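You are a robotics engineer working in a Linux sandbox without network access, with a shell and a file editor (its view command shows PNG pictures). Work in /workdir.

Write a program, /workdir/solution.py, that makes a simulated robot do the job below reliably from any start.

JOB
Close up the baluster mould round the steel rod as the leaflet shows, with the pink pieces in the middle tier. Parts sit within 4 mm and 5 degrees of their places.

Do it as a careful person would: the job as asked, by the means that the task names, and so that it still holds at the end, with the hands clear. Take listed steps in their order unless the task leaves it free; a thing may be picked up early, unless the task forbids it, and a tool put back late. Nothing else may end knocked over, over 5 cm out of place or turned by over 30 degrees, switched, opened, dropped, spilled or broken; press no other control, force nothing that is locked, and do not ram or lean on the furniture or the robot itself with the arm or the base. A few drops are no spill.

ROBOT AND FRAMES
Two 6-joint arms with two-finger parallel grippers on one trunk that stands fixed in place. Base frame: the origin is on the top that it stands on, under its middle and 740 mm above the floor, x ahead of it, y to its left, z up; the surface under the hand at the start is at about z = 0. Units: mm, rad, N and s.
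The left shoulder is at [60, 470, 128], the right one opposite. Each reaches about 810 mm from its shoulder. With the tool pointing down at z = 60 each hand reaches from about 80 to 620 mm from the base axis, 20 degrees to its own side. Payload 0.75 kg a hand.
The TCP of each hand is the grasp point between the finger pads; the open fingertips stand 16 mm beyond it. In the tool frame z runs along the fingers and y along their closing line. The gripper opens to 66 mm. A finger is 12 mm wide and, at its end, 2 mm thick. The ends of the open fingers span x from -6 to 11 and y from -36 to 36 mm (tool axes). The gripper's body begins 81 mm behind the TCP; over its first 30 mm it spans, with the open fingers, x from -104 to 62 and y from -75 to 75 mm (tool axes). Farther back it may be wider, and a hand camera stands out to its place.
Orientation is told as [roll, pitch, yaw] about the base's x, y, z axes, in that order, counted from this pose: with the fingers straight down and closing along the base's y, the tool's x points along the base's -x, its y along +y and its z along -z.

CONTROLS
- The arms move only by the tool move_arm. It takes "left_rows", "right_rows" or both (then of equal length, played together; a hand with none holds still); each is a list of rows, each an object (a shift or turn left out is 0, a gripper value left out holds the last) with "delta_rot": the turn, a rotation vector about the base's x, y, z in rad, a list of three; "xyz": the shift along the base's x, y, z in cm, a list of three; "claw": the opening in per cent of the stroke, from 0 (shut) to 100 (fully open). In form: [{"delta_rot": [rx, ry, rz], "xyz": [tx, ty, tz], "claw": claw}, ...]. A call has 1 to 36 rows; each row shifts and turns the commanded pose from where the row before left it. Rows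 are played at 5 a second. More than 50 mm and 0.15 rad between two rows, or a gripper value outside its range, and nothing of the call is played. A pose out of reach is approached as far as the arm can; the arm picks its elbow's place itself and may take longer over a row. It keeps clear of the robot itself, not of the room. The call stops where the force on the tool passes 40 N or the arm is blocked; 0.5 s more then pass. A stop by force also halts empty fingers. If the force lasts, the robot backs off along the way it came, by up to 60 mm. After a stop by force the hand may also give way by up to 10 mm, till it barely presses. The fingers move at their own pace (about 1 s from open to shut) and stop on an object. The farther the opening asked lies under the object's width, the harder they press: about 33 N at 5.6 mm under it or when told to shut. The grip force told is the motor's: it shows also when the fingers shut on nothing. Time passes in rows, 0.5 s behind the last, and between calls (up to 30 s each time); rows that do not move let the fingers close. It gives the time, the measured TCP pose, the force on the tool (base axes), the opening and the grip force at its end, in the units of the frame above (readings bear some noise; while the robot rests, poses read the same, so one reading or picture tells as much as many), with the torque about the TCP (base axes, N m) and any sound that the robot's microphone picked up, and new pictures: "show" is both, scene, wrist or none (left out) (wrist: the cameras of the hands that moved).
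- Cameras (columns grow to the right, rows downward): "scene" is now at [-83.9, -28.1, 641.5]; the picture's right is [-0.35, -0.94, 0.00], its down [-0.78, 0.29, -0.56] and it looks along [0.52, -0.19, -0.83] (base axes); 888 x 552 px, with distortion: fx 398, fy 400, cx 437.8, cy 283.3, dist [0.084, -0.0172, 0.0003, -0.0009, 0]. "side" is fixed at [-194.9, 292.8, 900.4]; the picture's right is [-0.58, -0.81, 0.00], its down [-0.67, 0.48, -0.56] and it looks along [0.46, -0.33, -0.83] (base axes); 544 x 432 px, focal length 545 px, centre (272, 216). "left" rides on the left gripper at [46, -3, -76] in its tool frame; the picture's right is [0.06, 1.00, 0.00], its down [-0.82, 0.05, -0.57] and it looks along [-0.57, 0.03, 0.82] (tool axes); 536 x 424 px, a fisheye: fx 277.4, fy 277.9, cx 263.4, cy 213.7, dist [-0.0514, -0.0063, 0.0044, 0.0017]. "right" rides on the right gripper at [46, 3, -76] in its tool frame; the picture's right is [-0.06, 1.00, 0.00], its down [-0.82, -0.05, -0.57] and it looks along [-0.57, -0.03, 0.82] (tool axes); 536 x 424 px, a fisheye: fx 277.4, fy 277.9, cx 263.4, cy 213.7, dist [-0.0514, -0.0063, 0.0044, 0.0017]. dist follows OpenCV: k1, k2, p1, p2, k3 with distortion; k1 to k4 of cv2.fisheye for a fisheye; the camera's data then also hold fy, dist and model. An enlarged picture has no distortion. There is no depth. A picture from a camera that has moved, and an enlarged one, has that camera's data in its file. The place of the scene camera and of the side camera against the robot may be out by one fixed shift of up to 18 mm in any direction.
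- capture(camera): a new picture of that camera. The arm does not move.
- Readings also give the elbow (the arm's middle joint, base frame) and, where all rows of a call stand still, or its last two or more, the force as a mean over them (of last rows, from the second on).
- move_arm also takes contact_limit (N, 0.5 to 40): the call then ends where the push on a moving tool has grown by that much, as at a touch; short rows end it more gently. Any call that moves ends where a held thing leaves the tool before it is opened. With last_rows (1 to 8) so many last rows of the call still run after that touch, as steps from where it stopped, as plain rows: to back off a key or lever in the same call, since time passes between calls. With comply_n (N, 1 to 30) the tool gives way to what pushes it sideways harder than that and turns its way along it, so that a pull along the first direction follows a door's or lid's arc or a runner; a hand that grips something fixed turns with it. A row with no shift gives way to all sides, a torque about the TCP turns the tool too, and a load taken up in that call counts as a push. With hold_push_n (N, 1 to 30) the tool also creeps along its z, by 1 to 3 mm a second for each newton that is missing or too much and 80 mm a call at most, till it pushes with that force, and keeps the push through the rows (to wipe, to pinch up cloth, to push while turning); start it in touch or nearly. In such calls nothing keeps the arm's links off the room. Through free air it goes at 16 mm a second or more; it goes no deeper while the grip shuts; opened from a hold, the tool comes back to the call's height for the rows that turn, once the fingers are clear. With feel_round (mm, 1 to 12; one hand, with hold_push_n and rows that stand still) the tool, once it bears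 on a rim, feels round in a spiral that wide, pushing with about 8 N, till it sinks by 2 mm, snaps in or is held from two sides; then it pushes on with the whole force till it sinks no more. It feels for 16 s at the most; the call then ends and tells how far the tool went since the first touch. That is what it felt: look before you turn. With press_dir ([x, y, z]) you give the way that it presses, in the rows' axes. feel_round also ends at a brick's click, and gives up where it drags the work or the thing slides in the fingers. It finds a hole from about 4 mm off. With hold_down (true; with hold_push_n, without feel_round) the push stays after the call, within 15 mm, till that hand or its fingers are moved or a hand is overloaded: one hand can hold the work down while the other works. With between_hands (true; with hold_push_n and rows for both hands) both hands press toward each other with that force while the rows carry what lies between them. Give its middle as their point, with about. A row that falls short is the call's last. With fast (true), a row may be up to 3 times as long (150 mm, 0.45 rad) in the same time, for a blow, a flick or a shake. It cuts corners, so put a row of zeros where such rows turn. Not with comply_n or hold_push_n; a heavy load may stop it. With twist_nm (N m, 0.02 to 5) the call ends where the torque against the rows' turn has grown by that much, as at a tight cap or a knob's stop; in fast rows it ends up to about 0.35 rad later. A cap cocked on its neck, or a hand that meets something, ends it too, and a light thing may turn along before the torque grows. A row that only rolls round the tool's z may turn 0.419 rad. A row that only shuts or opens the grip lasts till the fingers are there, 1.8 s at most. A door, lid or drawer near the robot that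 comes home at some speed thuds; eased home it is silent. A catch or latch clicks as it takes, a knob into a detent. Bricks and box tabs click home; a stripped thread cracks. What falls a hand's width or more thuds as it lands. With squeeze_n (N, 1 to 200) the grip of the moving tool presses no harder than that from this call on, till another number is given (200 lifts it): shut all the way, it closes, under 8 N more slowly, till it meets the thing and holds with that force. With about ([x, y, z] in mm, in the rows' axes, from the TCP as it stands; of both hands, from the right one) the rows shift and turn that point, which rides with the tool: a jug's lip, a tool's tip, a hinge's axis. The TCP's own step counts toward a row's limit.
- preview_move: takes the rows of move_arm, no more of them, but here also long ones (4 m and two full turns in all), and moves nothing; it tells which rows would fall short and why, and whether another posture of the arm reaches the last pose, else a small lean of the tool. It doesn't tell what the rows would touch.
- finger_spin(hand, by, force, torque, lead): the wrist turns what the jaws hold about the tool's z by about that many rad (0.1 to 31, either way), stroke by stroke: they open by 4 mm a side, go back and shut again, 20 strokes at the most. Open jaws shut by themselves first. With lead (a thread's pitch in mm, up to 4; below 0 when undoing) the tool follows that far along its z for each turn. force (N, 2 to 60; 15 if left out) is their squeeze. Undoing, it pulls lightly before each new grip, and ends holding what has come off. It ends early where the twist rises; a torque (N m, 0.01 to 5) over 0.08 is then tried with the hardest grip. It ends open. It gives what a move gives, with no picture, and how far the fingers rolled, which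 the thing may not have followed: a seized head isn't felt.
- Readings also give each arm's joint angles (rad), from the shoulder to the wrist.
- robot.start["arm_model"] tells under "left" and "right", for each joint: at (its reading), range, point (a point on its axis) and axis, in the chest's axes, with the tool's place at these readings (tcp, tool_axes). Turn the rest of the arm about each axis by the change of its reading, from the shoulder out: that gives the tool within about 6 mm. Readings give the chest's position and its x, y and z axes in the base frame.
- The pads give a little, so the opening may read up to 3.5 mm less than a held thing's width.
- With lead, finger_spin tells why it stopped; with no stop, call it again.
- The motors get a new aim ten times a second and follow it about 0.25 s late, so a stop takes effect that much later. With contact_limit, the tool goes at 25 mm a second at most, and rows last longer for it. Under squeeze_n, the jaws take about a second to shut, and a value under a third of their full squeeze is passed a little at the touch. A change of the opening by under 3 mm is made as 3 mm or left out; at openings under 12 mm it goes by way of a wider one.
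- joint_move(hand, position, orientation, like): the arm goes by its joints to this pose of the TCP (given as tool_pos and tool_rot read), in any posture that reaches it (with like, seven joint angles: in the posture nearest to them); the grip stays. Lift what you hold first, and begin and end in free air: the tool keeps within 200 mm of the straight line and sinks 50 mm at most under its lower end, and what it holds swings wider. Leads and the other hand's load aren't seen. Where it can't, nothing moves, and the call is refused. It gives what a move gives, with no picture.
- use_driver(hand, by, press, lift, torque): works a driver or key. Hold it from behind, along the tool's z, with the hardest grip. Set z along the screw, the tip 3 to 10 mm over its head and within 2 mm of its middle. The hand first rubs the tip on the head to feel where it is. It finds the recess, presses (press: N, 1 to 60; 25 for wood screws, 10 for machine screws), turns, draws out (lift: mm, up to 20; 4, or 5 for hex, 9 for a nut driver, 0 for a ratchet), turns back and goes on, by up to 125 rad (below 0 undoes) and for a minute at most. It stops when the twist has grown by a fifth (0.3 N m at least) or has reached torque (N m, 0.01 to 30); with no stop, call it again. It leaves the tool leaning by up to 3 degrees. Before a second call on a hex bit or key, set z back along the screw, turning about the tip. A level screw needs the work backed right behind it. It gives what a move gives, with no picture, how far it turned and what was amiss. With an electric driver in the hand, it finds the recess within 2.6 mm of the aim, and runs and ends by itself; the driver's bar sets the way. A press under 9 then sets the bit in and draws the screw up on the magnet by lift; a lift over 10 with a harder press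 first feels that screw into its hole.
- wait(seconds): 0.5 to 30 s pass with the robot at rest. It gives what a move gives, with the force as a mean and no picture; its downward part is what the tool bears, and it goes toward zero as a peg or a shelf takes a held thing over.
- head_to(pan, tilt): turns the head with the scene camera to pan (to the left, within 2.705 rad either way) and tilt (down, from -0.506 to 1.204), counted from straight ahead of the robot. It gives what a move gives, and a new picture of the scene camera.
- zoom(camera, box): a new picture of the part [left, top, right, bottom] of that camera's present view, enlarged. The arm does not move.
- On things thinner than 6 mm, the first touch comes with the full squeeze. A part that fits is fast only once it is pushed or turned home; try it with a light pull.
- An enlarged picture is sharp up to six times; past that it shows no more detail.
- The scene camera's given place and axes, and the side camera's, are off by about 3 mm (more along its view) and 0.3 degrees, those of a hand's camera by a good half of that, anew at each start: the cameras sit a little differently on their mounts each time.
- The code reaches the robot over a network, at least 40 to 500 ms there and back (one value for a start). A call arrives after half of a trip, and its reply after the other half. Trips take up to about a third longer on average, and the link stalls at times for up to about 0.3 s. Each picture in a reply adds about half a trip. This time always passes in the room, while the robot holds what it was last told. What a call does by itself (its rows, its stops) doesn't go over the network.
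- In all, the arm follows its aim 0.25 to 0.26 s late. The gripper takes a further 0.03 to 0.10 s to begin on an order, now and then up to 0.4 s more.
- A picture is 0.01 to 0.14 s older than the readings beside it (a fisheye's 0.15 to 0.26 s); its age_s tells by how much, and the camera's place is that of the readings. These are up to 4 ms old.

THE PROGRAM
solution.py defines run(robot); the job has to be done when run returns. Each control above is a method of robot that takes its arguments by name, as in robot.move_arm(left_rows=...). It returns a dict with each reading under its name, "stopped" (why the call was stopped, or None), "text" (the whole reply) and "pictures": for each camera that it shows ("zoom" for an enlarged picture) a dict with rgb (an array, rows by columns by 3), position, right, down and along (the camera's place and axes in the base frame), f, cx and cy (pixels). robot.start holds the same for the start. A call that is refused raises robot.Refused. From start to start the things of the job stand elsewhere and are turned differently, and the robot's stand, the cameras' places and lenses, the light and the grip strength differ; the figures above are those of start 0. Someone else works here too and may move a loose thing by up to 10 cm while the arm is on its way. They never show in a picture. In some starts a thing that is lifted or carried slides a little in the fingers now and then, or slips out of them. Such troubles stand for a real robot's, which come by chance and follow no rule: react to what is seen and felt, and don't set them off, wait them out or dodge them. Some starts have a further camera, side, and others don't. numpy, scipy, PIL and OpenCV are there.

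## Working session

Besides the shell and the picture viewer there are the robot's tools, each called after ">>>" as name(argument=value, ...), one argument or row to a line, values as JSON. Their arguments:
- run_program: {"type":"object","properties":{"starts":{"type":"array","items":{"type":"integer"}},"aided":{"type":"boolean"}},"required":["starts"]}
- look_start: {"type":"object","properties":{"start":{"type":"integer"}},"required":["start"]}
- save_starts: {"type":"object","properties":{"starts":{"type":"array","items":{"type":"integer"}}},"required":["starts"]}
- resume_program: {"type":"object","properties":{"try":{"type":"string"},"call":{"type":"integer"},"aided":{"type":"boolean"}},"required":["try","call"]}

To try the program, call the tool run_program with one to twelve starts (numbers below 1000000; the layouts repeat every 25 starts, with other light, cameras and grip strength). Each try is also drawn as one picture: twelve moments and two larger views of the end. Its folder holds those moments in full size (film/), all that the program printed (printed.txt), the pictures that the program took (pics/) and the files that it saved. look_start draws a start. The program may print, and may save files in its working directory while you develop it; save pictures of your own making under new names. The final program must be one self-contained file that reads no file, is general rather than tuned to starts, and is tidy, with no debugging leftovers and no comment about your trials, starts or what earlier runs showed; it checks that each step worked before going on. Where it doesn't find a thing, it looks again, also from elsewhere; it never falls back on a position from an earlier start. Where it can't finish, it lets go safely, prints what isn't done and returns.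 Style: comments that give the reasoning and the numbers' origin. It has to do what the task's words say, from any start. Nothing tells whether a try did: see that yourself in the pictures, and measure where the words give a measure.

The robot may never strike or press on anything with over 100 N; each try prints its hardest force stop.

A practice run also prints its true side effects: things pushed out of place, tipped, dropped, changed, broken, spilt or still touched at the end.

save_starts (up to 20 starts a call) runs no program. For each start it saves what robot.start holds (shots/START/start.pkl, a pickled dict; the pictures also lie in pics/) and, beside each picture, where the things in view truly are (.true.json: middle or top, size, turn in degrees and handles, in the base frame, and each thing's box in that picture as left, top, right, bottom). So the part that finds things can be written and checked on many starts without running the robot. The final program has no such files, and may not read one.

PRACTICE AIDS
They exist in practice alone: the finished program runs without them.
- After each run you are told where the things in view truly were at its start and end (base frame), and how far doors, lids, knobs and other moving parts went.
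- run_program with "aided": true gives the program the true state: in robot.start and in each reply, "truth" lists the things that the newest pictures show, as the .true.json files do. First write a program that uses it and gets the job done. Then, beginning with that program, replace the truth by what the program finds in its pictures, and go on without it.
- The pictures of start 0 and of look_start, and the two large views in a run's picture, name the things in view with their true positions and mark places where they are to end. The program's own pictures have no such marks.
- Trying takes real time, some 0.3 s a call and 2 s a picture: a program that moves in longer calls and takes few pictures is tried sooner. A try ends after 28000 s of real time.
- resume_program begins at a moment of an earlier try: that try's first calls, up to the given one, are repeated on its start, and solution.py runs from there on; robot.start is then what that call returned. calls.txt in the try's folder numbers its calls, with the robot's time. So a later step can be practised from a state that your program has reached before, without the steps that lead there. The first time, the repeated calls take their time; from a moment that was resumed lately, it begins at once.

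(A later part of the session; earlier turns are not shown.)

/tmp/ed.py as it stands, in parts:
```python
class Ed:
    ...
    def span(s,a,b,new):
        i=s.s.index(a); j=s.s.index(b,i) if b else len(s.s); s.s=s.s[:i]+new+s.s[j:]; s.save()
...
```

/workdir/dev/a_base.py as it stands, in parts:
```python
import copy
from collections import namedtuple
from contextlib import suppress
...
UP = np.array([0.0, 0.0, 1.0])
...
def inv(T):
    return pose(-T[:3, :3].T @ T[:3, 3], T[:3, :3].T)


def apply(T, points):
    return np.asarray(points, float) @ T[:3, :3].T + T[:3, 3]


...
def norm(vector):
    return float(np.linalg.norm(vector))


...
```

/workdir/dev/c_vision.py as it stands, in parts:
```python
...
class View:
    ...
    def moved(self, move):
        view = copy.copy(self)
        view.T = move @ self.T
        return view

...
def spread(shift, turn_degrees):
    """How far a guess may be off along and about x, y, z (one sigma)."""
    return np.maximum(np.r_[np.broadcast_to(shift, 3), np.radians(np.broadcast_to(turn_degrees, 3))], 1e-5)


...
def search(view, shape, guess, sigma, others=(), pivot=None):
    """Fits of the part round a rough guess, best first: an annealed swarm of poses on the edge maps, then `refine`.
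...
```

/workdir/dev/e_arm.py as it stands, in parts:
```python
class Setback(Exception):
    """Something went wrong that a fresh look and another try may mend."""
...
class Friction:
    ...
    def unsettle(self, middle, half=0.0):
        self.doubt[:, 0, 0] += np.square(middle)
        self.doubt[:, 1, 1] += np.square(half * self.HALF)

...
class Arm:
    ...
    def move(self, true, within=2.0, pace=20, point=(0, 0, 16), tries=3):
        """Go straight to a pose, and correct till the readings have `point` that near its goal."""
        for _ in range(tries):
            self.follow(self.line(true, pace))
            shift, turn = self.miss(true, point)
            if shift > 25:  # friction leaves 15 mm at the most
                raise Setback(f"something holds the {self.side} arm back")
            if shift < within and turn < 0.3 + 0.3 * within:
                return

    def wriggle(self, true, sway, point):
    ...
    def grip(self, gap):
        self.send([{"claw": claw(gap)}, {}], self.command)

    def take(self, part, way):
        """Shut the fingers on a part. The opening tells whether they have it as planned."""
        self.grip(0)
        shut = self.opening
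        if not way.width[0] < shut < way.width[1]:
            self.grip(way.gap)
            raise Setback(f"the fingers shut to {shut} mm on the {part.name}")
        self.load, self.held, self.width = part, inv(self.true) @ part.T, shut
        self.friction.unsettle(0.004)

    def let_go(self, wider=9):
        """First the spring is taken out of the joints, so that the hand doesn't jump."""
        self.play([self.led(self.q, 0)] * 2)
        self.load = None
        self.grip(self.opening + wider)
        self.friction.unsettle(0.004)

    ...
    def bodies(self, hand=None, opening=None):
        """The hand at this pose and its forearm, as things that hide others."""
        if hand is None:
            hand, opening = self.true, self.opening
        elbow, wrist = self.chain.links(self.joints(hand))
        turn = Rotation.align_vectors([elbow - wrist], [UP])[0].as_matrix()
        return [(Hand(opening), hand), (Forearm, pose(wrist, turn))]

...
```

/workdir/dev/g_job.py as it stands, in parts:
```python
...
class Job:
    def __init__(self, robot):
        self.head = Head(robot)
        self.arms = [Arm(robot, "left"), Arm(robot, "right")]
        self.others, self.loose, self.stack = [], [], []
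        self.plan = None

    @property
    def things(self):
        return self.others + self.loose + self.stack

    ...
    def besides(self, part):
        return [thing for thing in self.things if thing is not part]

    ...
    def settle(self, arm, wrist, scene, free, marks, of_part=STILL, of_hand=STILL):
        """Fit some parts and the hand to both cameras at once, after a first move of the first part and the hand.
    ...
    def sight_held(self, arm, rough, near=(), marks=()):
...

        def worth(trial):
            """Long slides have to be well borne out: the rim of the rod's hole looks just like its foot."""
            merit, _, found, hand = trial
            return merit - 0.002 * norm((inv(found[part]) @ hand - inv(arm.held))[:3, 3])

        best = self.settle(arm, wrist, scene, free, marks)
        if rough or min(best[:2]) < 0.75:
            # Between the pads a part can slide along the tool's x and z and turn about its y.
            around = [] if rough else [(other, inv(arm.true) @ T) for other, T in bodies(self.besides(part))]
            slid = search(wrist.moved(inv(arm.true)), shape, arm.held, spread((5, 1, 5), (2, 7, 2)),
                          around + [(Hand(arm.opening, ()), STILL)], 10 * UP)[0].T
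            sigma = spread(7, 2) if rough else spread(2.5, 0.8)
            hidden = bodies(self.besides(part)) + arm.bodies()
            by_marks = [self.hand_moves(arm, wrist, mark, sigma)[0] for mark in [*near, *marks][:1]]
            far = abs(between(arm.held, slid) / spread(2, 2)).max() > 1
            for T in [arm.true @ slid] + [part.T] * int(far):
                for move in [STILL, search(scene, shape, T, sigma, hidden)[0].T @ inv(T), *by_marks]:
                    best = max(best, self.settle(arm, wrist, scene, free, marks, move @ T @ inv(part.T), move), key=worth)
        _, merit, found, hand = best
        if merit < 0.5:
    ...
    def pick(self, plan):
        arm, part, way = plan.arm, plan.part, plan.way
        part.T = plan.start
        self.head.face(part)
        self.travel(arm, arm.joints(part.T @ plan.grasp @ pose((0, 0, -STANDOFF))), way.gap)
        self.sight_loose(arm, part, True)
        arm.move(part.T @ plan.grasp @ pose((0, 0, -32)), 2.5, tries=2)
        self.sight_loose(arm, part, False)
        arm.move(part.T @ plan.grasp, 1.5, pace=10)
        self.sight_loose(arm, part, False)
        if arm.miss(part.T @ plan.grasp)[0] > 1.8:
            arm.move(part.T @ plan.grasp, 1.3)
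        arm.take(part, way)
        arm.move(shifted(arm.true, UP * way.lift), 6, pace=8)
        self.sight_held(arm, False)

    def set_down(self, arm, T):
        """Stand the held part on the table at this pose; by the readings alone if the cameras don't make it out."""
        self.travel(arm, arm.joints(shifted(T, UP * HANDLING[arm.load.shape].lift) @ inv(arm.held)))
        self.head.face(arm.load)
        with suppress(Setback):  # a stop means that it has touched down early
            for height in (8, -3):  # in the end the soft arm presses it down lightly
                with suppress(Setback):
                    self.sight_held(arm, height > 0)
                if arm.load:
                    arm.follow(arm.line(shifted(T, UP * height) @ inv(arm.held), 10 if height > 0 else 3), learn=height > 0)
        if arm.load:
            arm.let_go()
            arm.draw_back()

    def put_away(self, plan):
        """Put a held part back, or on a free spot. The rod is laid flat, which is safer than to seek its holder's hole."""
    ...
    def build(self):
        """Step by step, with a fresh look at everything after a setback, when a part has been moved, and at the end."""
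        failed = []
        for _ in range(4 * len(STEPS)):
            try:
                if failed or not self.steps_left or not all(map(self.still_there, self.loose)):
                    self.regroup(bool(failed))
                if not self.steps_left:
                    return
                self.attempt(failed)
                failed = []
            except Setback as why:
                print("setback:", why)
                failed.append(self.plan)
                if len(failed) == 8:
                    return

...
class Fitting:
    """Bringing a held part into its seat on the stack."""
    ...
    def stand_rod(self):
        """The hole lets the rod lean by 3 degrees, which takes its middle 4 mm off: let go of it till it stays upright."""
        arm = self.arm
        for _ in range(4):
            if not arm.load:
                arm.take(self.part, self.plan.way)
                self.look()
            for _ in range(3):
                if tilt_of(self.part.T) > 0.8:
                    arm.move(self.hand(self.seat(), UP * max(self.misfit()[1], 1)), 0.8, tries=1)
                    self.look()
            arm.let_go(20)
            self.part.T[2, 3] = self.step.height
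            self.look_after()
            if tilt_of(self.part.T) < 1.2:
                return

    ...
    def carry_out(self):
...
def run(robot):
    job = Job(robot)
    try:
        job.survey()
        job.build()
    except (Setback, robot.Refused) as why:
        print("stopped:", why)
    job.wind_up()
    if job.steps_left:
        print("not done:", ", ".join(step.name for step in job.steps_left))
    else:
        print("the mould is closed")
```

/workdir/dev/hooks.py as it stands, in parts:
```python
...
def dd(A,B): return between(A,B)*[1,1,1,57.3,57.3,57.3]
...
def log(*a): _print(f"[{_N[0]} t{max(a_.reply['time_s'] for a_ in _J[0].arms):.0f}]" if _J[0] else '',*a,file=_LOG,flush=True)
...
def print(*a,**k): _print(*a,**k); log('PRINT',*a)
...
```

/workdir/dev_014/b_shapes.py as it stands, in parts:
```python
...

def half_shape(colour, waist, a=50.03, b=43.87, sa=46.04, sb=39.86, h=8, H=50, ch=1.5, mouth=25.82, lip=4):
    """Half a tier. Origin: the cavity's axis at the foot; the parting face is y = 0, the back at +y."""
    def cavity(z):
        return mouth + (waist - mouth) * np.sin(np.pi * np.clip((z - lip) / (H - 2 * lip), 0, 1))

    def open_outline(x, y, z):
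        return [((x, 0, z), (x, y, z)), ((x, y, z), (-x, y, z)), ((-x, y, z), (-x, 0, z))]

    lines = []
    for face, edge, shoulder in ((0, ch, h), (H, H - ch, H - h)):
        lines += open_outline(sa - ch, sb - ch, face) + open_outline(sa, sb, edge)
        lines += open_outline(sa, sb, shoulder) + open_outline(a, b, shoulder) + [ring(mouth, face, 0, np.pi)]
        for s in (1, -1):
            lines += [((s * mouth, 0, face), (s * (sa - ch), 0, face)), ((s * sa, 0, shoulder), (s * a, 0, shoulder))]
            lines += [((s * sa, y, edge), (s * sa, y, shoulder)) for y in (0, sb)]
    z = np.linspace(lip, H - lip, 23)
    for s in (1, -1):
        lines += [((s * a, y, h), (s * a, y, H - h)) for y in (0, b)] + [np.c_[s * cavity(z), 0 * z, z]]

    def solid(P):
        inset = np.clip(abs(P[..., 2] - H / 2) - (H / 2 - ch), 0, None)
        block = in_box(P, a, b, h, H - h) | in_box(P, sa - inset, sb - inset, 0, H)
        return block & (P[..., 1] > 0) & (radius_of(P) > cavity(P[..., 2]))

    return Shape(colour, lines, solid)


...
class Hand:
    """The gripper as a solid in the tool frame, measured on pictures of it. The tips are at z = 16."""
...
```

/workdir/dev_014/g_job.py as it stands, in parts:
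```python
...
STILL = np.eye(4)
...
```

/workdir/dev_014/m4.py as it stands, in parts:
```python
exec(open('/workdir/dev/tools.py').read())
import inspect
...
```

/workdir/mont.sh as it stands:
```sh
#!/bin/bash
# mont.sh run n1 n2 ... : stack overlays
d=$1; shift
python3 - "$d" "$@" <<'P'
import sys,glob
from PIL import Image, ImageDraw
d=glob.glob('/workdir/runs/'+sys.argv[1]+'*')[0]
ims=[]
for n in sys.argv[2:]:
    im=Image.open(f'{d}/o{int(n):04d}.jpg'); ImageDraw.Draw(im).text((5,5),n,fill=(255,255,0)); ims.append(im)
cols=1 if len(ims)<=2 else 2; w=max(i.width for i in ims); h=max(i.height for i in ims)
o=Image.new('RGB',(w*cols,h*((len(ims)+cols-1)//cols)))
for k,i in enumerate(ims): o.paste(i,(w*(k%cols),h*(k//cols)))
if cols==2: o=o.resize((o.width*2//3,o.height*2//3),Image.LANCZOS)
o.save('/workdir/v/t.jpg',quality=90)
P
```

View /workdir/v/t.jpg

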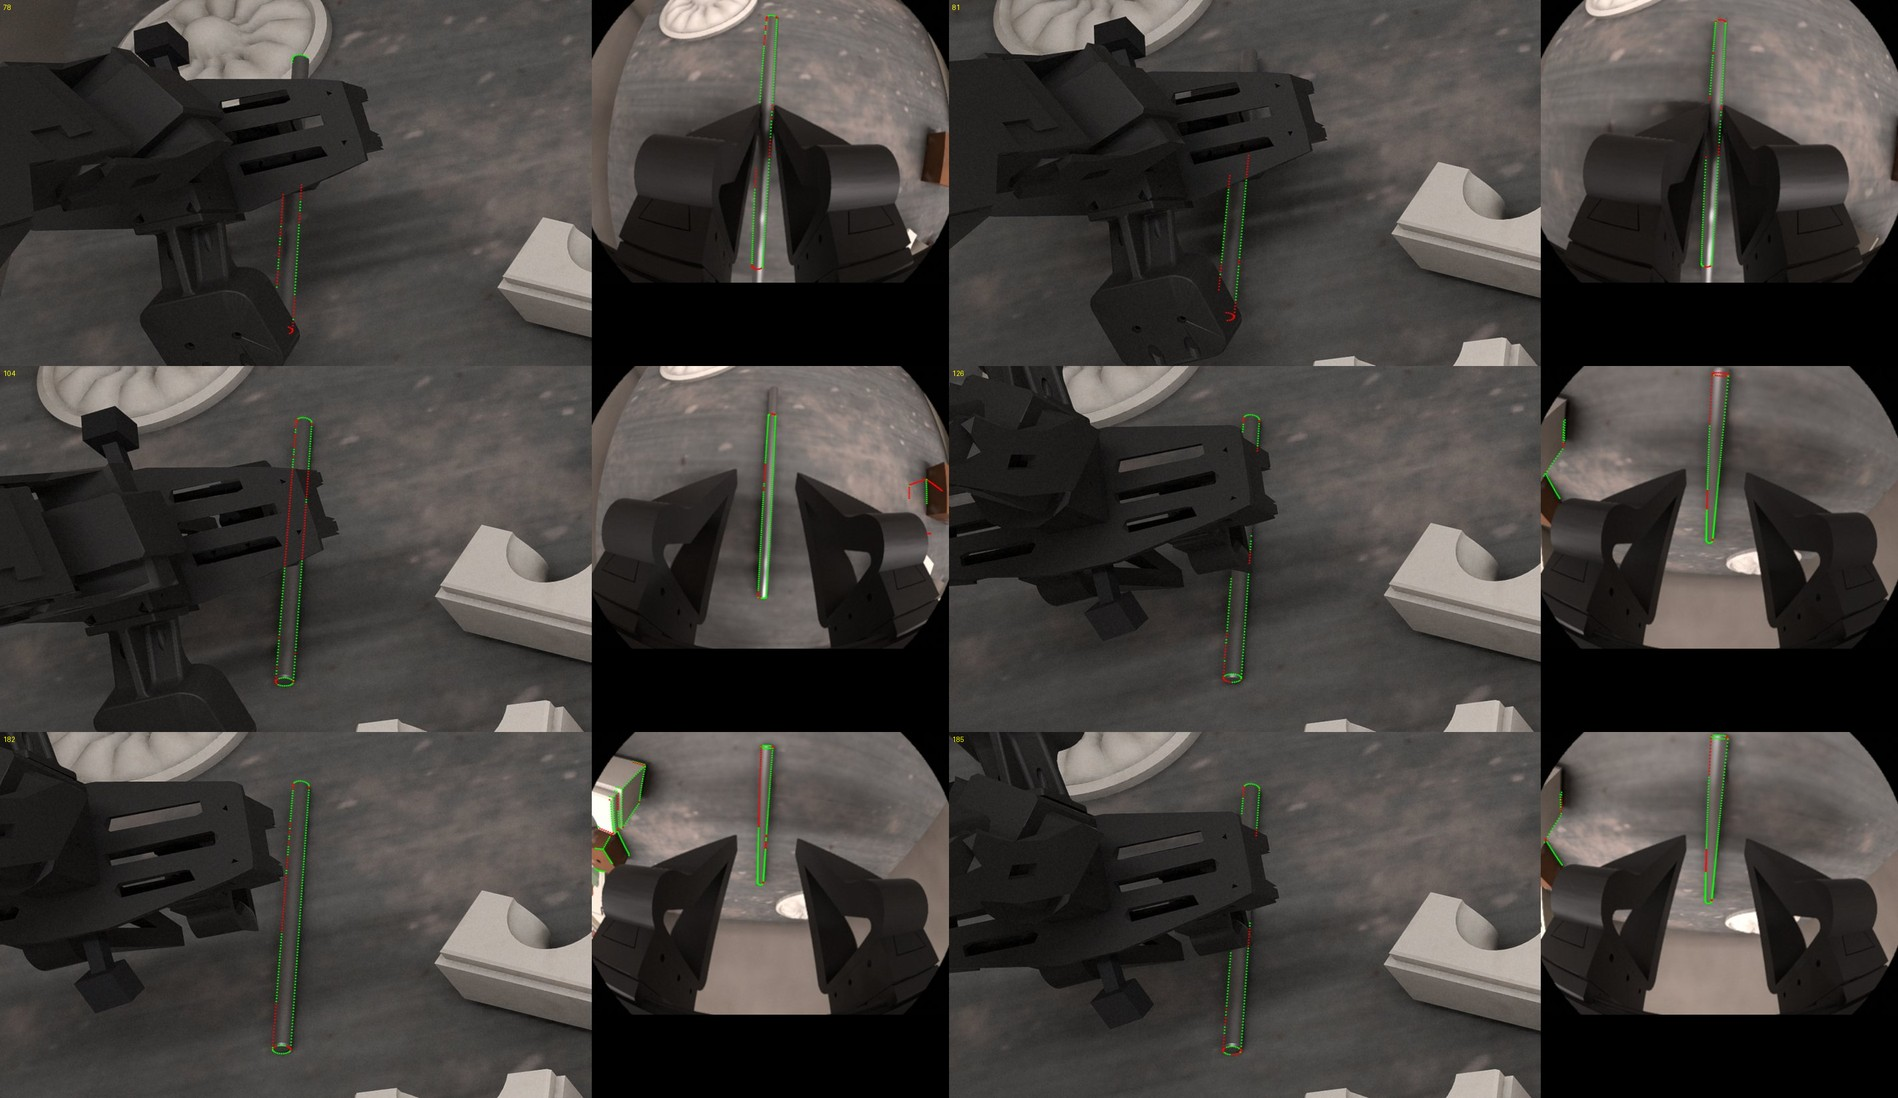

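```bash
cd /workdir; cat > /tmp/s1.py <<'EOF'
exec(open('/workdir/dev/idlib.txt').read())
import re
for rn in ('018_start1','018_start6','018_start5','014_start0','014_start3','014_start7'):
    R={r[0]:r for r in recs(f'/workdir/runs/{rn}/rec.pkl')}; F=[]; big=[]
    L=open(f'/workdir/runs/{rn}/log.txt').read().split('\n'); ctx=''
    for l in L:
        m=re.match(r'\[(\d+) t\d+\] (PICK|PLACE|SHIFT) (.{12})',l)
        if m: ctx=m.group(2)+m.group(3)
        m=re.match(r'\[(\d+) t\d+\]\s+move (\d) \[\s*([\d.]+)',l)
        if m:
            for k in range(int(m.group(1))-int(m.group(2))+1,int(m.group(1))+1):
                if k in R:
                    side='left' if 'left_rows' in R[k][2] else 'right'; f=np.array(R[k][3][side+'_ft_force']); F.append(f)
                    if np.linalg.norm(f)>10: big.append((k,ctx,f.round().tolist(),m.group(3)))
    F=np.array(F); print(rn,len(F),np.percentile(np.linalg.norm(F,axis=1),[50,90,99,100]).round(1),'up',np.percentile(F[:,2],[50,90,99,100]).round(1)); print('  ',big[:6])
EOF
python3 /tmp/s1.py; grep -n "PRINT\|PICK\|SHIFT\|PLACED rod" runs/018_start6/log.txt | cut -c1-150 | head -24
```

```text
018_start1 134 [ 7.5 15.9 22.2 22.4] up [-1.7  3.3  7.2  9.5]
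   [(35, 'PICKrod left lea', [-15.0, 4.0, -2.0], '2.8'), (38, 'PICKrod left lea', [-19.0, 7.0, -2.0], '1.7'), (39, 'PICKrod left lea', [9.0, -4.0, 2.0], '1.7'), (45, 'PICKrod left lea', [17.0, -6.0, -1.0], '2.2'), (49, 'PICKrod left lea', [14.0, -17.0, 3.0], '3.'), (89, 'PICKrod right le', [5.0, 4.0, 10.0], '5.2')]
018_start6 124 [ 7.  15.  24.  26.1] up [-1.7  2.7  9.5 10.1]
   [(34, 'PICKrod left lea', [-15.0, 5.0, -1.0], '1.7'), (37, 'PICKrod left lea', [-14.0, 6.0, -1.0], '1.5'), (46, 'PICKrod left lea', [16.0, -16.0, 4.0], '2.2'), (75, 'PICKrod right le', [-12.0, -21.0, -3.0], '1.3'), (79, 'PICKrod right le', [7.0, 14.0, 10.0], '4.'), (84, 'PICKrod right le', [-5.0, -11.0, 8.0], '4.')]
018_start5 99 [ 6.1 13.7 19.8 23.8] up [-1.6  2.   6.4 11.2]
   [(53, 'PICKrod left lea', [-9.0, 9.0, -3.0], '0.7'), (99, 'PLACEfar half of ', [11.0, -12.0, -2.0], '1.5'), (150, 'PLACEnear half of', [5.0, -8.0, 2.0], '4.9'), (166, 'PICKframe right ', [-12.0, -7.0, -0.0], '0.5'), (169, 'PICKframe right ', [-13.0, -9.0, -0.0], '0.9'), (174, 'PICKframe right ', [10.0, 6.0, -2.0], '1.8')]
014_start0 112 [ 6.3 14.5 23.9 25.2] up [-1.5  2.7  6.9 11. ]
   [(47, 'PICKrod left lea', [-9.0, 13.0, -2.0], '0.4'), (49, 'PICKrod left lea', [-6.0, 8.0, -5.0], '0.4'), (56, 'PICKrod left lea', [5.0, -9.0, -1.0], '0.5'), (61, 'PICKrod left lea', [8.0, -9.0, -1.0], '1.8'), (155, 'PLACEnear half of', [3.0, -10.0, 0.0], '4.9'), (185, 'PICKframe right ', [8.0, 6.0, 3.0], '2.4')]
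014_start3 105 [ 6.9 16.3 23.3 24.2] up [-1.2  2.6  6.   6.9]
   [(32, 'PICKrod left lea', [-13.0, 4.0, -1.0], '2.2'), (35, 'PICKrod left lea', [-10.0, 4.0, 0.0], '1.1'), (39, 'PICKrod left lea', [11.0, -5.0, -4.0], '1.6'), (46, 'PICKrod left lea', [8.0, -9.0, 3.0], '1.2'), (47, 'PICKrod left lea', [10.0, -11.0, 1.0], '1.2'), (82, 'PICKwhite half l', [-1.0, 8.0, -8.0], '4.7')]
014_start7 113 [ 7.3 17.5 26.6 27. ] up [-1.9  2.1  5.   6.5]
   [(32, 'PICKrod left lea', [18.0, -4.0, -2.0], '0.4'), (33, 'PICKrod left lea', [18.0, -4.0, 0.0], '0.4'), (49, 'PICKrod left lea', [-9.0, 10.0, -3.0], '2.'), (51, 'PICKrod left lea', [14.0, -17.0, -3.0], '2.'), (58, 'PICKrod left lea', [6.0, -8.0, -4.0], '1.4'), (63, 'PICKrod left lea', [6.0, -9.0, -2.0], '4.6')]
17:[30 t13] PICK rod left lean50d cost1.6 [497.9 149.    6. ] r[-0.1 -0.1 80.6] entry (0, 0, 58)
28:[44 t48] PRINT DROP rod at [456. 167. 149.]
29:[45 t55] PRINT setback: it left the fingers
49:[71 t64] PICK rod right lean66u cost6.3 [416.2 186.5   3.3] r[  0.8 -89.7  60. ] entry (0, 0, 58)
60:[90 t106] PRINT setback: the rod isn't seen in the fingers
97:[153 t213] PLACED rod [ 0.3  0.3 -0.5] [-0.  -0.1 -0. ]
101:[165 t224] PICK white half left lean28u cost0.9 [158.6 -19.6   0.2] r[ -0.   -0.  -85.9] entry (0, 48, 38)
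124:[208 t283] PICK white half left lean28u cost2.1 [331.3 260.2   0.6] r[ 0.3 -0.  87.5] entry (0, 48, 38)
151:[253 t353] PICK frame right lean24u cost1.1 [ 242.1 -434.     0.1] r[-0.   0.   4.8] entry (0, 0, 160)
176:[291 t417] PICK pink half left lean20u cost1.9 [ 88.7 172.9   0.3] r[  -0.     0.1 -106.8] entry (-45, 48, 38)
199:[329 t471] PICK pink half left lean28u cost0.9 [524.7  26.6  -0. ] r[ 0.1 -0.  99. ] entry (0, 48, 38)
204:[336 t486] PRINT setback: the pink half isn't where it should be
212:[349 t494] PICK pink half right lean28u cost0.8 [471.4  29.   -0. ] r[ 0.  -0.  96.9] entry (0, 48, 38)
238:[392 t568] PICK frame right lean16d cost1.5 [  92.2 -205.4    0.4] r[ -0.2   0.  -65.6] entry (0, 0, 110)
265:[431 t644] PICK white half left lean28u cost1.1 [233.8 120.5   0.3] r[  -0.     0.  -117.1] entry (-45, 48, 38)
276:[446 t665] PRINT DROP white half at [302. 114. 209.]
277:[447 t674] PRINT setback: it left the fingers
284:[458 t683] PICK white half left lean28d cost2.6 [284.   66.7   0.2] r[ -0.    0.1 -17.6] entry (-45, 48, 38)
309:[495 t759] PICK white half left lean28u cost1.0 [412.2 270.6   0. ] r[  0.1  -0.1 113.3] entry (0, 48, 38)
334:[533 t842] PICK top plate right lean16d cost1.8 [ 431.6 -263.2    0. ] r[  -0.1   -0.  -175. ] entry (0, 0, 60)
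359:[568 t912] PICK spout right lean20u cost1.7 [ 358.7 -547.4   -0.2] r[ -0.    0.1 -31.2] entry (0, 0, 50.5)
370:[581 t933] PRINT DROP spout at [ 192. -233.  270.]
371:[582 t942] PRINT setback: it left the fingers
379:[591 t950] SHIFT to [170.   58.9  21.8] r[ -0. -84.  90.] spout left lean143d cost9.7 [132.5  44.   38. ] r[180.   -0.3  29.2] entry (0, 0, 45)
```

```bash
cd /workdir; sed -n '49,97p' runs/018_start6/log.txt | grep -v "cand\|STOCK" | cut -c1-200
```

```text
[71 t64] PICK rod right lean66u cost6.3 [416.2 186.5   3.3] r[  0.8 -89.7  60. ] entry (0, 0, 58)
[72 t81]   travel right miss [-1.1  1.5  0.4] q [1.08, 0.9, 0.83, -0.01, 0.99, 0.02]
[74 t82]   see x11 1.5s m0.74 47/189 76/158 96/235 96/27 dh [-2.6  5.1 -4.3 -0.8  1.1 -4.1] off[-19.6 -21.7  64.5   0.7   0.2  -3.2] moved[ 2.3  0.8 -0.9]
[75 t85]   move 1 [1.3 0.3]
[77 t86]   see x11 1.3s m0.70 67/180 74/147 74/109 77/27 dh [-0.3  0.5  0.9 -1.3 -0.4 -0.3] off[ -5.8 -10.7  30.4  -1.5  -0.1  -0.7] moved[-0.3  0.1  0.2]
[80 t92]   move 3 [4.  0.5]
[82 t93]   see x11 1.2s m0.74 74/148 77/150 89/53 57/13 dh [ 0.1 -0.4  0.3  0.2  0.3  0. ] off[ 0.5  0.6  3.9  0.5 -0.1  0.3] moved[-0.2 -0.1 -0. ]
[85 t99]   move 3 [4.  0.4]
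[86 t100]   grip 6.9
[88 t105]   move 2 [1.7 0.3]
[90 t106]   see x3 0.6s m0.44 36/93 55/152 dh [ 5.6 -4.6  1.4 -0.9  0.6 -0.5] in[ 2.8 -7.3 -1.8 -0.2  1.3  0.3]
[90 t106] PRINT setback: the rod isn't seen in the fingers
[91 t113]   travel right miss [0.3 1.5 6. ] q [0.01, -0.16, 1.56, -0.0, 1.71, 0.0]
[103 t113] PLACE rod
[104 t120]   travel right miss [ 1.7 -1.8 -7.6] q [0.57, 0.83, 1.03, 0.97, 1.92, 1.02]
[106 t121]   see x7 1.2s m0.60 61/93 82/217 33/94 dh [-6.3 -6.8  4.5 -3.8 -0.9  1.6] in[-1.5 -6.8  2.9  0.2 -0.7  2.3] OFF[ -1.5 -21.   50. ][-4.6  0.2 -0.3]
[107 t124]   move 1 [2.8 0. ]
[110 t129]   move 3 [0.5 0.2]
[112 t129]   see x7 1.3s m0.66 60/96 82/219 53/62 dh [ 3.2 -1.8  0.4  0.6  1.4  1.1] in[ 2.6 -6.3  3.6  0.2  0.4  3.3] OFF[-0.8  0.3 25.9][0.1 0.3 0. ]
[113 t136]   wrig 1.5 aim [ 0.  0. 18.] got [-1.7 -0.7 16.5] [-0.   0.4 -0.1] F [-3. -3. -1.]
[114 t140]   wrig 0.9 aim [ 0.8  0.4 -2.5] got [-2.1  4.3 15.5] [ 1.2  0.7 -0.6] F [-6. -6. 13.]
[116 t141]   see x7 1.3s m0.57 37/97 77/204 52/62 dh [ 1.9  0.1 -0.5 -0.8  1.5  0.8] in[ 2.5 -5.2  0.4  0.8  2.4  4.3] OFF[-1.3 -0.4 18.4][-1.5 -0.1 -0.5]
[117 t147]   wrig 1.7 aim [ 0.   0.  13.9] got [-1.4  0.7 18.5] [ 0.2  0.4 -0.2] F [4. 1. 4.]
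[118 t152]   wrig 1.7 aim [ 0.7 -0.3 14. ] got [ 0.6  1.2 18.3] [ 0.4  0.3 -0.3] F [14.  6.  7.]
[120 t153]   see x7 1.2s m0.65 64/85 70/212 66/70 dh [-0.5 -1.  -3.5  1.4 -0.   1. ] in[ 2.4 -6.1 -1.   0.8  2.6  5.3] OFF[ 0.9  3.2 16.5][ 1.7  0.1 -0.4]
[121 t156]   move 1 [1.2 0.2]
[123 t156]   see x7 1.2s m0.69 63/99 77/224 70/76 dh [ 0.6 -0.6 -0.4  0.3  0.3  0.2] in[ 5.5 -5.8 -5.5  0.1  3.9  5.4] OFF[-0.5  1.9 29.2][ 0.4 -1.2 -0.1]
[124 t159]   move 1 [0.6 0.2]
[126 t160]   see x7 1.2s m0.67 62/94 78/221 63/75 dh [-0.9  0.8  0.4 -0.2 -0.4  0.6] in[ 2.8 -6.1 -3.3  0.1  3.3  6. ] OFF[ 2.1  0.1 24.4][-0.   0.2 -0.1]
[127 t166]   wrig 2.0 aim [ 0.  0. 18.] got [-1.1 -0.2 18.2] [-0.1  0.4 -0. ] F [2. 0. 0.]
[128 t171]   wrig 2.0 aim [ 0.5  0.1 13.7] got [-0.9  1.3 18.3] [ 0.3  0.5 -0.1] F [ 2. -0.  2.]
[129 t176]   wrig 2.0 aim [ 1.  -0.5 13.8] got [-0.7  1.1 18.1] [ 0.4  0.6 -0.1] F [-4. -2.  3.]
[131 t177]   see x4 0.9s m0.68 64/95 76/209 67/74 dh [-0.  -0.2 -0.5 -0.   0.1  0.1] in[ 3.3 -5.8 -4.2  0.4  2.9  6.1] OFF[-2.3  0.8 18.6][ 0.3  1.3 -0.3]
[132 t183]   wrig 2.2 aim [ 0.   0.  14.1] got [ 0.5 -0.2 17.7] [ 0.1 -0.4 -0. ] F [ 5.  3. -1.]
[133 t187]   wrig 2.2 aim [-0.2  0.1 13.2] got [-0.1  0.2 12.5] [-0.2  0.1 -0.1] F [ 1. -1. -2.]
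[134 t192]   wrig 1.3 aim [-0.2  0.  -2.5] got [-1.3 -0.2 -1.4] [-0.   0.3 -0. ] F [-5. -4. -0.]
[136 t193]   see x4 0.9s m0.66 63/80 74/188 62/73 dh [ 0.3 -0.2  0.  -0.1  0.1 -0.1] in[ 4.  -6.  -3.9 -0.1  3.8  5.9] OFF[ 0.2  0.1 -1.8][-0.1 -0.7 -0. ]
[138 t196]   grip 27.1
[140 t197]   see x11 1.6s m0.74 86/135 59/193 87/156 dh [0.4 8.3 0.2 0.  0.2 0.1] REST[-2.   0.7 -2.1][ 1.2 -1.  -0. ]
[141 t200]   grip 6.9
[143 t201]   see x4 1.0s m0.79 87/107 74/185 89/59 dh [ 0.3 -0.4  0.5  0.1  0.1 -0.6] in[ 2.4  1.6 -4.2 -0.2  4.6  5.1] OFF[-1.3  0.1 -0.7][-0.2 -1.1  0.3]
[144 t204]   move 1 [1.4 0.2]
[146 t204]   see x7 1.3s m0.74 84/109 73/187 73/57 dh [-0.8  0.3 -0.4  0.  -0.1 -0.1] in[ 2.   1.5 -5.5  0.1  4.3  5. ] OFF[-1.2  0.3  3.1][-0.3  0.1 -0.2]
[148 t208]   grip 27.1
[150 t209]   see x1 0.1s m0.76 86/138 72/195 78/155 dh [ 0.6 -0.4  0.2  0.1  0.2  0.5] REST[-1.7  0.6 -0.2][ 0.1  0.4 -0. ]
[151 t212]   move 1 [1.5 0.1]
[153 t213]   see x1 0.1s m0.82 83/148 80/195 89/191 dh [ 0.6  0.7 -0.4  0.   0.1 -0.2] REST[ 0.3  0.3 -0.5][-0.  -0.1 -0. ]
[153 t213] PLACED rod [ 0.3  0.3 -0.5] [-0.  -0.1 -0. ]
```

```bash
cd /workdir; ./mont.sh 018_start6 90 112 136 143
```

```text
(no output)
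```

View /workdir/v/t.jpg

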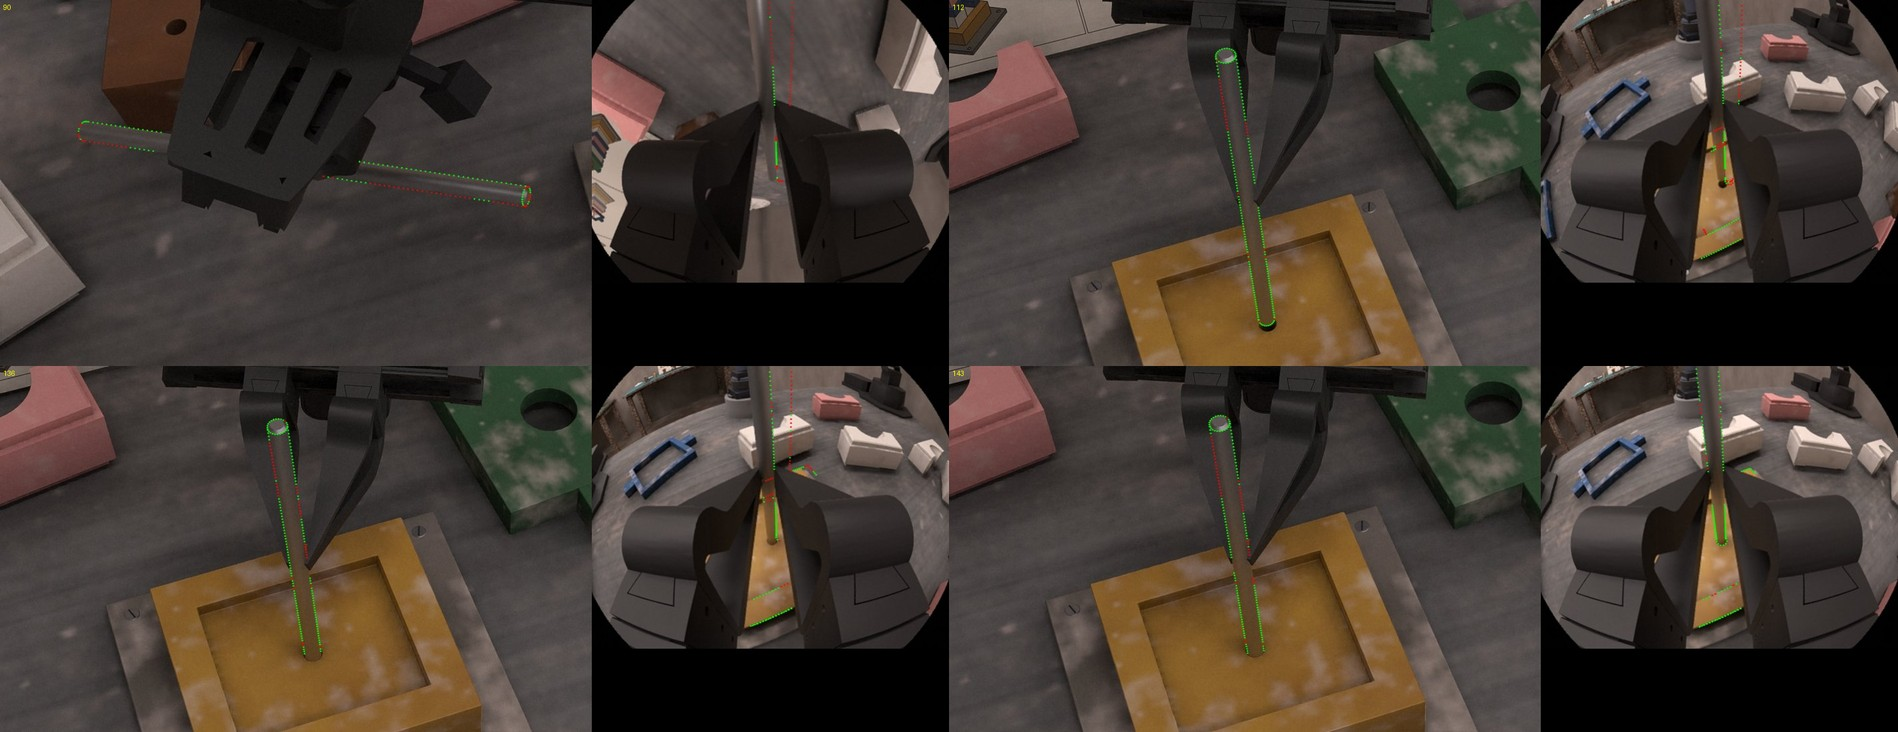

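```bash
cd /workdir; cat > /tmp/e6.py <<'EOF'
exec(open('/workdir/dev/ed.txt').read())
e=Ed('g_job.py')
e.span('''        def worth(trial):''','''            sigma = spread(7, 2) if rough''','''        def doubt(held):
            """What a slide costs a fit. The rim of the rod's hole looks like its foot, and its one side like the other."""
            slide = apply(held @ inv(arm.held), 10 * UP) - 10 * UP
            return 0.002 * norm(slide) + 0.04 * max(abs(slide[1]) - 2.5, 0)

        def worth(trial):
            merit, _, found, hand = trial
            return merit - doubt(inv(hand) @ found[part])

        best = self.settle(arm, wrist, scene, free, marks)
        if rough or min(best[:2]) < 0.75:
            # Between the pads a part can slide along the tool's x and z and turn about its y, but hardly otherwise.
            around = [] if rough else [(other, inv(arm.true) @ T) for other, T in bodies(self.besides(part))]
            slides = search(wrist.moved(inv(arm.true)), shape, arm.held, spread((5, 1, 5), (2, 7, 2)),
                            around + [(Hand(arm.opening, ()), STILL)], 10 * UP)
            slid = max(slides, key=lambda fit: fit.support - doubt(fit.T)).T
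''')
e=Ed('e_arm.py')
e.rep('''            if shift < within and turn < 0.3 + 0.3 * within:
                return
''','''            # Friction reads as up to 11 N upward; with more, the hand stands on something and mustn't press on.
            if (shift < within and turn < 0.3 + 0.3 * within) or self.reply[self.side + "_ft_force"][2] > 13:
                return
''')
EOF
python3 /tmp/e6.py
cat > /tmp/r2.py <<'EOF'
exec(open('/workdir/dev/tools.py').read()); exec(open('/workdir/dev/replay.txt').read())
job,plan=state(sys.argv[1],int(sys.argv[2])); job.plan=plan
class Stop(Exception): pass
_s=Job.sight_held
def sh(self,*a,**k):
    if _N[0]>int(sys.argv[3]): raise Stop
    return _s(self,*a,**k)
Job.sight_held=sh
try: Fitting(job,plan).carry_out()
except Exception as e: print(repr(e))
EOF
python3 /tmp/r2.py 018_start6 103 106; grep OFF /tmp/rp/log.txt | cut -c1-200
```

```text
Stop()
[106 t121]   see x7 2.4s m0.60 61/93 82/217 33/94 dh [-6.3 -6.8  4.5 -3.8 -0.9  1.6] in[-1.5 -6.8  2.9  0.2 -0.7  2.3] OFF[ -1.5 -21.   50. ][-4.6  0.2 -0.3]
```

```bash
cd /workdir; cat > /tmp/r3.py <<'EOF'
exec(open('/workdir/dev/tools.py').read()); exec(open('/workdir/dev/replay.txt').read())
job,plan=state(sys.argv[1],int(sys.argv[2])); job.plan=plan
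print('held',dd(plan.grasp,inv(plan.arm.held)))
class Stop(Exception): pass
_s=Job.sight_held
def sh(self,*a,**k):
    if _N[0]>int(sys.argv[3]): raise Stop
    return _s(self,*a,**k)
Job.sight_held=sh
_se=search
def search(view,shape,guess,sigma,*a):
    r=_se(view,shape,guess,sigma,*a)
    if abs(sigma[1]-1)<1e-6:
        for f in r: print('slide',round(f.support,2),f.count,dd(plan.grasp,inv(f.T)))
    return r
try: Fitting(job,plan).carry_out()
except Exception as e: print(repr(e))
for (m,own,found,hand),*_,fits,before,poses in _S['settles']: print(round(m,2),[round(f.support,2) for f in fits],dd(plan.grasp,inv(found[plan.part])@hand),dd(before,hand))
EOF
python3 /tmp/r3.py 018_start6 103 106
```

```text
held [ 3.4 -8.7 -1.6 -0.4 -0.6  0.4]
slide 0.58 88 [ 0.  -7.1 -1.5  0.2 -1.2  1. ]
slide 0.57 68 [  3.8  -7.3   1.4  -0.1 -15.3   0.5]
slide 0.57 68 [  3.8  -7.3   1.4  -0.1 -15.3   0.6]
slide 0.55 77 [  6.2  -7.4   2.1  -0.2 -20.    0.4]
Stop()
0.47 [0.59, 0.26, 0.76] [ 3.4 -6.3 -2.8  0.3  0.9  3.8] [-0.5 -1.1  1.7 -2.4  1.9  3.2]
0.53 [0.57, 0.4, 0.75] [ 0.4 -6.4  0.9  0.2  0.8  4.1] [-0.4  0.   1.7 -2.8  1.9  3. ]
0.6 [0.61, 0.82, 0.33] [-1.5 -6.8  2.9  0.2 -0.7  2.3] [-6.3 -6.8  4.5 -3.8 -0.9  1.6]
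0.44 [0.6, 0.13, 0.82] [-1.5 -7.1 -0.2  0.1 -2.6  1. ] [-3.8 -6.6  2.7 -0.1  0.4  3.9]
0.47 [0.59, 0.26, 0.76] [ 3.4 -6.3 -2.8  0.3  0.9  3.8] [-0.5 -1.1  1.7 -2.4  1.9  3.2]
0.58 [0.6, 0.82, 0.25] [-0.3 -7.2 -1.8  0.2 -0.4  0.9] [-5.3 -8.  -0.2 -3.7 -0.7  0.6]
0.46 [0.58, 0.18, 0.82] [ 0.4 -7.2  2.7  0.1 -2.6  0.5] [-4.1 -5.5  2.9 -0.5  0.2  3.9]
```

```bash
cd /workdir; cat > /tmp/e7.py <<'EOF'
exec(open('/workdir/dev/ed.txt').read())
e=Ed('e_arm.py')
e.span('''    def take(self''','''    def let_go''','''    def take(self, plan):
        """Shut the fingers on a part. The opening tells whether they have it as planned."""
        self.grip(0)
        shut = self.opening
        if not plan.way.width[0] < shut < plan.way.width[1]:
            self.grip(plan.way.gap)
            raise Setback(f"the fingers shut to {shut} mm on the {plan.part.name}")
        self.load, self.held, self.width = plan.part, inv(self.true) @ plan.part.T, shut
        aside = (self.held @ plan.grasp)[1, 3]  # the pads centre it, to within the 1.5 mm that their camera is off
        self.held[1, 3] -= aside - np.clip(aside, -1.5, 1.5)
        self.friction.unsettle(0.004)

''')
e=Ed('g_job.py')
e.rep("arm.take(part, way)","arm.take(plan)")
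e.rep("arm.take(self.part, self.plan.way)","arm.take(self.plan)")
EOF
python3 /tmp/e7.py; python3 - <<'EOF'
exec(open('/workdir/dev/idlib.txt').read())
R={r[0]:r for r in recs('/workdir/runs/018_start6/rec.pkl')}
for k in range(78,89):
    if k in R:
        r=R[k]; rep=r[3]; print(k,len(r[2].get('right_rows',[])),rep['right_tool_pos'],rep['right_tool_rot'],rep['right_ft_force'],rep['right_opening'])
EOF
grep -n "PRINT\|PICK\|SHIFT\|PLACED\|TRACE" runs/018_start1/log.txt | cut -c1-130 | head -12;  grep -h "PLACED rod\|grip 27" runs/018_start[15]/log.txt | cut -c1-100
```

```text
78 7 [370.9, 94.8, 23.1] [0.003, -0.428, 1.122] [-3.7, -7.0, 3.4] 34.0
79 4 [371.1, 95.2, 22.7] [0.003, -0.431, 1.122] [7.4, 13.5, 10.1] 34.0
80 4 [371.0, 95.1, 22.7] [0.003, -0.433, 1.127] [-2.6, -0.9, 6.9] 34.0
81 1 [371.0, 95.0, 22.7] [0.001, -0.433, 1.131] [-1.3, -0.4, 5.8] 34.0
83 4 [370.9, 95.2, 22.6] [-0.003, -0.429, 1.133] [-2.3, -4.1, 7.5] 34.0
84 4 [371.0, 95.2, 22.6] [-0.002, -0.435, 1.122] [-5.0, -10.7, 7.9] 34.0
85 4 [371.0, 95.3, 22.6] [-0.002, -0.431, 1.129] [0.2, 0.7, 10.0] 34.0
86 2 [378.9, 91.6, 22.2] [-0.01, -0.435, 1.124] [5.6, 4.2, 7.9] 6.9
87 11 [375.7, 89.0, 62.0] [-0.004, -0.4, 1.124] [3.7, 6.9, -3.4] 6.9
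88 6 [379.3, 91.5, 82.6] [-0.009, -0.431, 1.126] [1.7, 2.7, -2.7] 6.9
18:[30 t14] PICK rod left lean50d cost1.7 [537.3 152.1   6. ] r[-0.1 -0.1 78.6] entry (0, 0, 58)
29:[47 t57] PRINT DROP rod at [478.  56. 127.]
30:[48 t64] PRINT setback: it left the fingers
33:[62 t73] TRACE rod lost [325.8 -92.7  10. ] r[  0.    0.  -90.2]
56:[76 t73] PICK rod right lean58u cost6.2 [522.5  51.9   2.9] r[  0.9 -89.6  60.5] entry (0, 0, 58)
97:[142 t186] PLACED rod [-0.1  0.2 -0.6] [-0.  -0.2  0. ]
102:[167 t194] PICK white half right lean28u cost0.8 [229.6  86.4   0.1] r[ -0.    0.1 -86.8] entry (0, 48, 38)
123:[197 t260] PLACED far half of tier 1 [-0.3  0.6 -0.1] [-0.   0.   0.3]
126:[208 t269] PICK white half left lean28u cost1.1 [450.7 216.1   0.2] r[ 0.  -0.1 91.1] entry (45, 48, 38)
148:[240 t324] PLACED near half of tier 1 [ 0.8 -0.3 -0.9] [ 0.1 -0.1  1. ]
152:[250 t335] PICK frame right lean24u cost1.1 [ 325.1 -500.5   -0.2] r[  -0.     0.1 -127.6] entry (0, 0, 160)
180:[290 t411] PLACED lower frame [ 1.4 -0.1 -0.2] [-0.  -0.   0.1]
[111 t155]   grip 27.0
[121 t166]   grip 27.0
[137 t181]   grip 27.0
[142 t186] PLACED rod [-0.1  0.2 -0.6] [-0.  -0.2  0. ]
[69 t107] PLACED rod [0.1 0.3 0.1] [ 0.1 -0.4 -0. ]
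```

```bash
cd /workdir; cat > /tmp/e8.py <<'EOF'
exec(open('/workdir/dev/ed.txt').read())
e=Ed('a_base.py')
e.rep('import copy\n','''"""Close the baluster mould round its steel rod, in the leaflet's order, with the pink halves in the middle tier.

The fits have about 1 mm of play, while the soft arms lie some millimetres and degrees from where they read. So
nothing is done by the readings alone: edge models of the parts are fitted to the scene camera's enlarged picture
and the hand camera's picture at once, which tells where the part, its seat and the hand truly are. Each step is
planned, picked, fitted, let go and looked at. After a setback the hands draw back, everything is sought afresh,
and the step is planned again. Lengths are in mm, angles in rad unless degrees are named; poses are 4 x 4 matrices.
"""
import copy
''')
e=Ed('b_shapes.py')
e.rep('''def half_shape(''','''# The sizes below are the parts' own, from fitting their edges to enlarged pictures. a and b are half the length
# and width, H the height; sa, sb and h size a spigot, pa and pb the pocket for it, L and w a lug, ch a chamfer.
def half_shape(''')
e=Ed('g_job.py')
e.rep('''        self.plan = None

    @property
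    def things''','''        self.plan = None
        self.mishaps = (Setback, robot.Refused)

    @property
    def things''')
e.rep('''            except Setback as why:
                print("setback:", why)''','''            except self.mishaps as why:
                print("setback:", why)''')
e.rep('''                with suppress(Setback):
                    self.put_away(self.plan)
            with suppress(Setback):''','''                with suppress(*self.mishaps):
                    self.put_away(self.plan)
            with suppress(*self.mishaps):''')
e.rep("    except (Setback, robot.Refused) as why:","    except job.mishaps as why:")
EOF
python3 /tmp/e8.py; ./build.sh; awk 'length>120{print FILENAME": "FNR": "length}' dev/[a-z]_*.py; python3 - <<'EOF'
import ast,re
s=open('/workdir/solution.py').read(); t=ast.parse(s)
names=set()
for n in ast.walk(t):
    if isinstance(n,(ast.FunctionDef,ast.ClassDef)): names.add(n.name)
    if isinstance(n,ast.Name) and isinstance(n.ctx,ast.Store): names.add(n.id)
    if isinstance(n,ast.Attribute) and isinstance(n.ctx,ast.Store): names.add(n.attr)
    if isinstance(n,ast.arg): names.add(n.arg)
loads=set()
for n in ast.walk(t):
    if isinstance(n,ast.Name) and isinstance(n.ctx,ast.Load): loads.add(n.id)
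    if isinstance(n,ast.Attribute) and isinstance(n.ctx,ast.Load): loads.add(n.attr)
print('unused',sorted(names-loads))
for f in ast.walk(t):
    if isinstance(f,ast.FunctionDef):
        st={n.id for n in ast.walk(f) if isinstance(n,ast.Name) and isinstance(n.ctx,ast.Store)}|{a.arg for a in f.args.args}
        ld={n.id for n in ast.walk(f) if isinstance(n,ast.Name) and isinstance(n.ctx,ast.Load)}
        if st-ld-{'_','self'}: print(f.name,st-ld-{'_','self'})
import builtins
defined=names|set(dir(builtins))|{'copy','namedtuple','suppress','cache','cv2','np','Rotation','why'}
print('undefined',{n.id for n in ast.walk(t) if isinstance(n,ast.Name) and isinstance(n.ctx,ast.Load)}-defined)
EOF
```

```text
1870 solution.py
dev/b_shapes.py: 143: 122
dev/e_arm.py: 182: 122
dev/f_plan.py: 260: 121
dev/f_plan.py: 265: 126
dev/g_job.py: 11: 122
dev/g_job.py: 163: 122
dev/g_job.py: 231: 123
dev/g_job.py: 272: 123
dev/g_job.py: 293: 122
dev/g_job.py: 336: 124
dev/g_job.py: 342: 123
dev/g_job.py: 347: 126
dev/g_job.py: 386: 122
dev/g_job.py: 548: 126
dev/g_job.py: 554: 123
unused ['_', '__init__']
undefined set()
```

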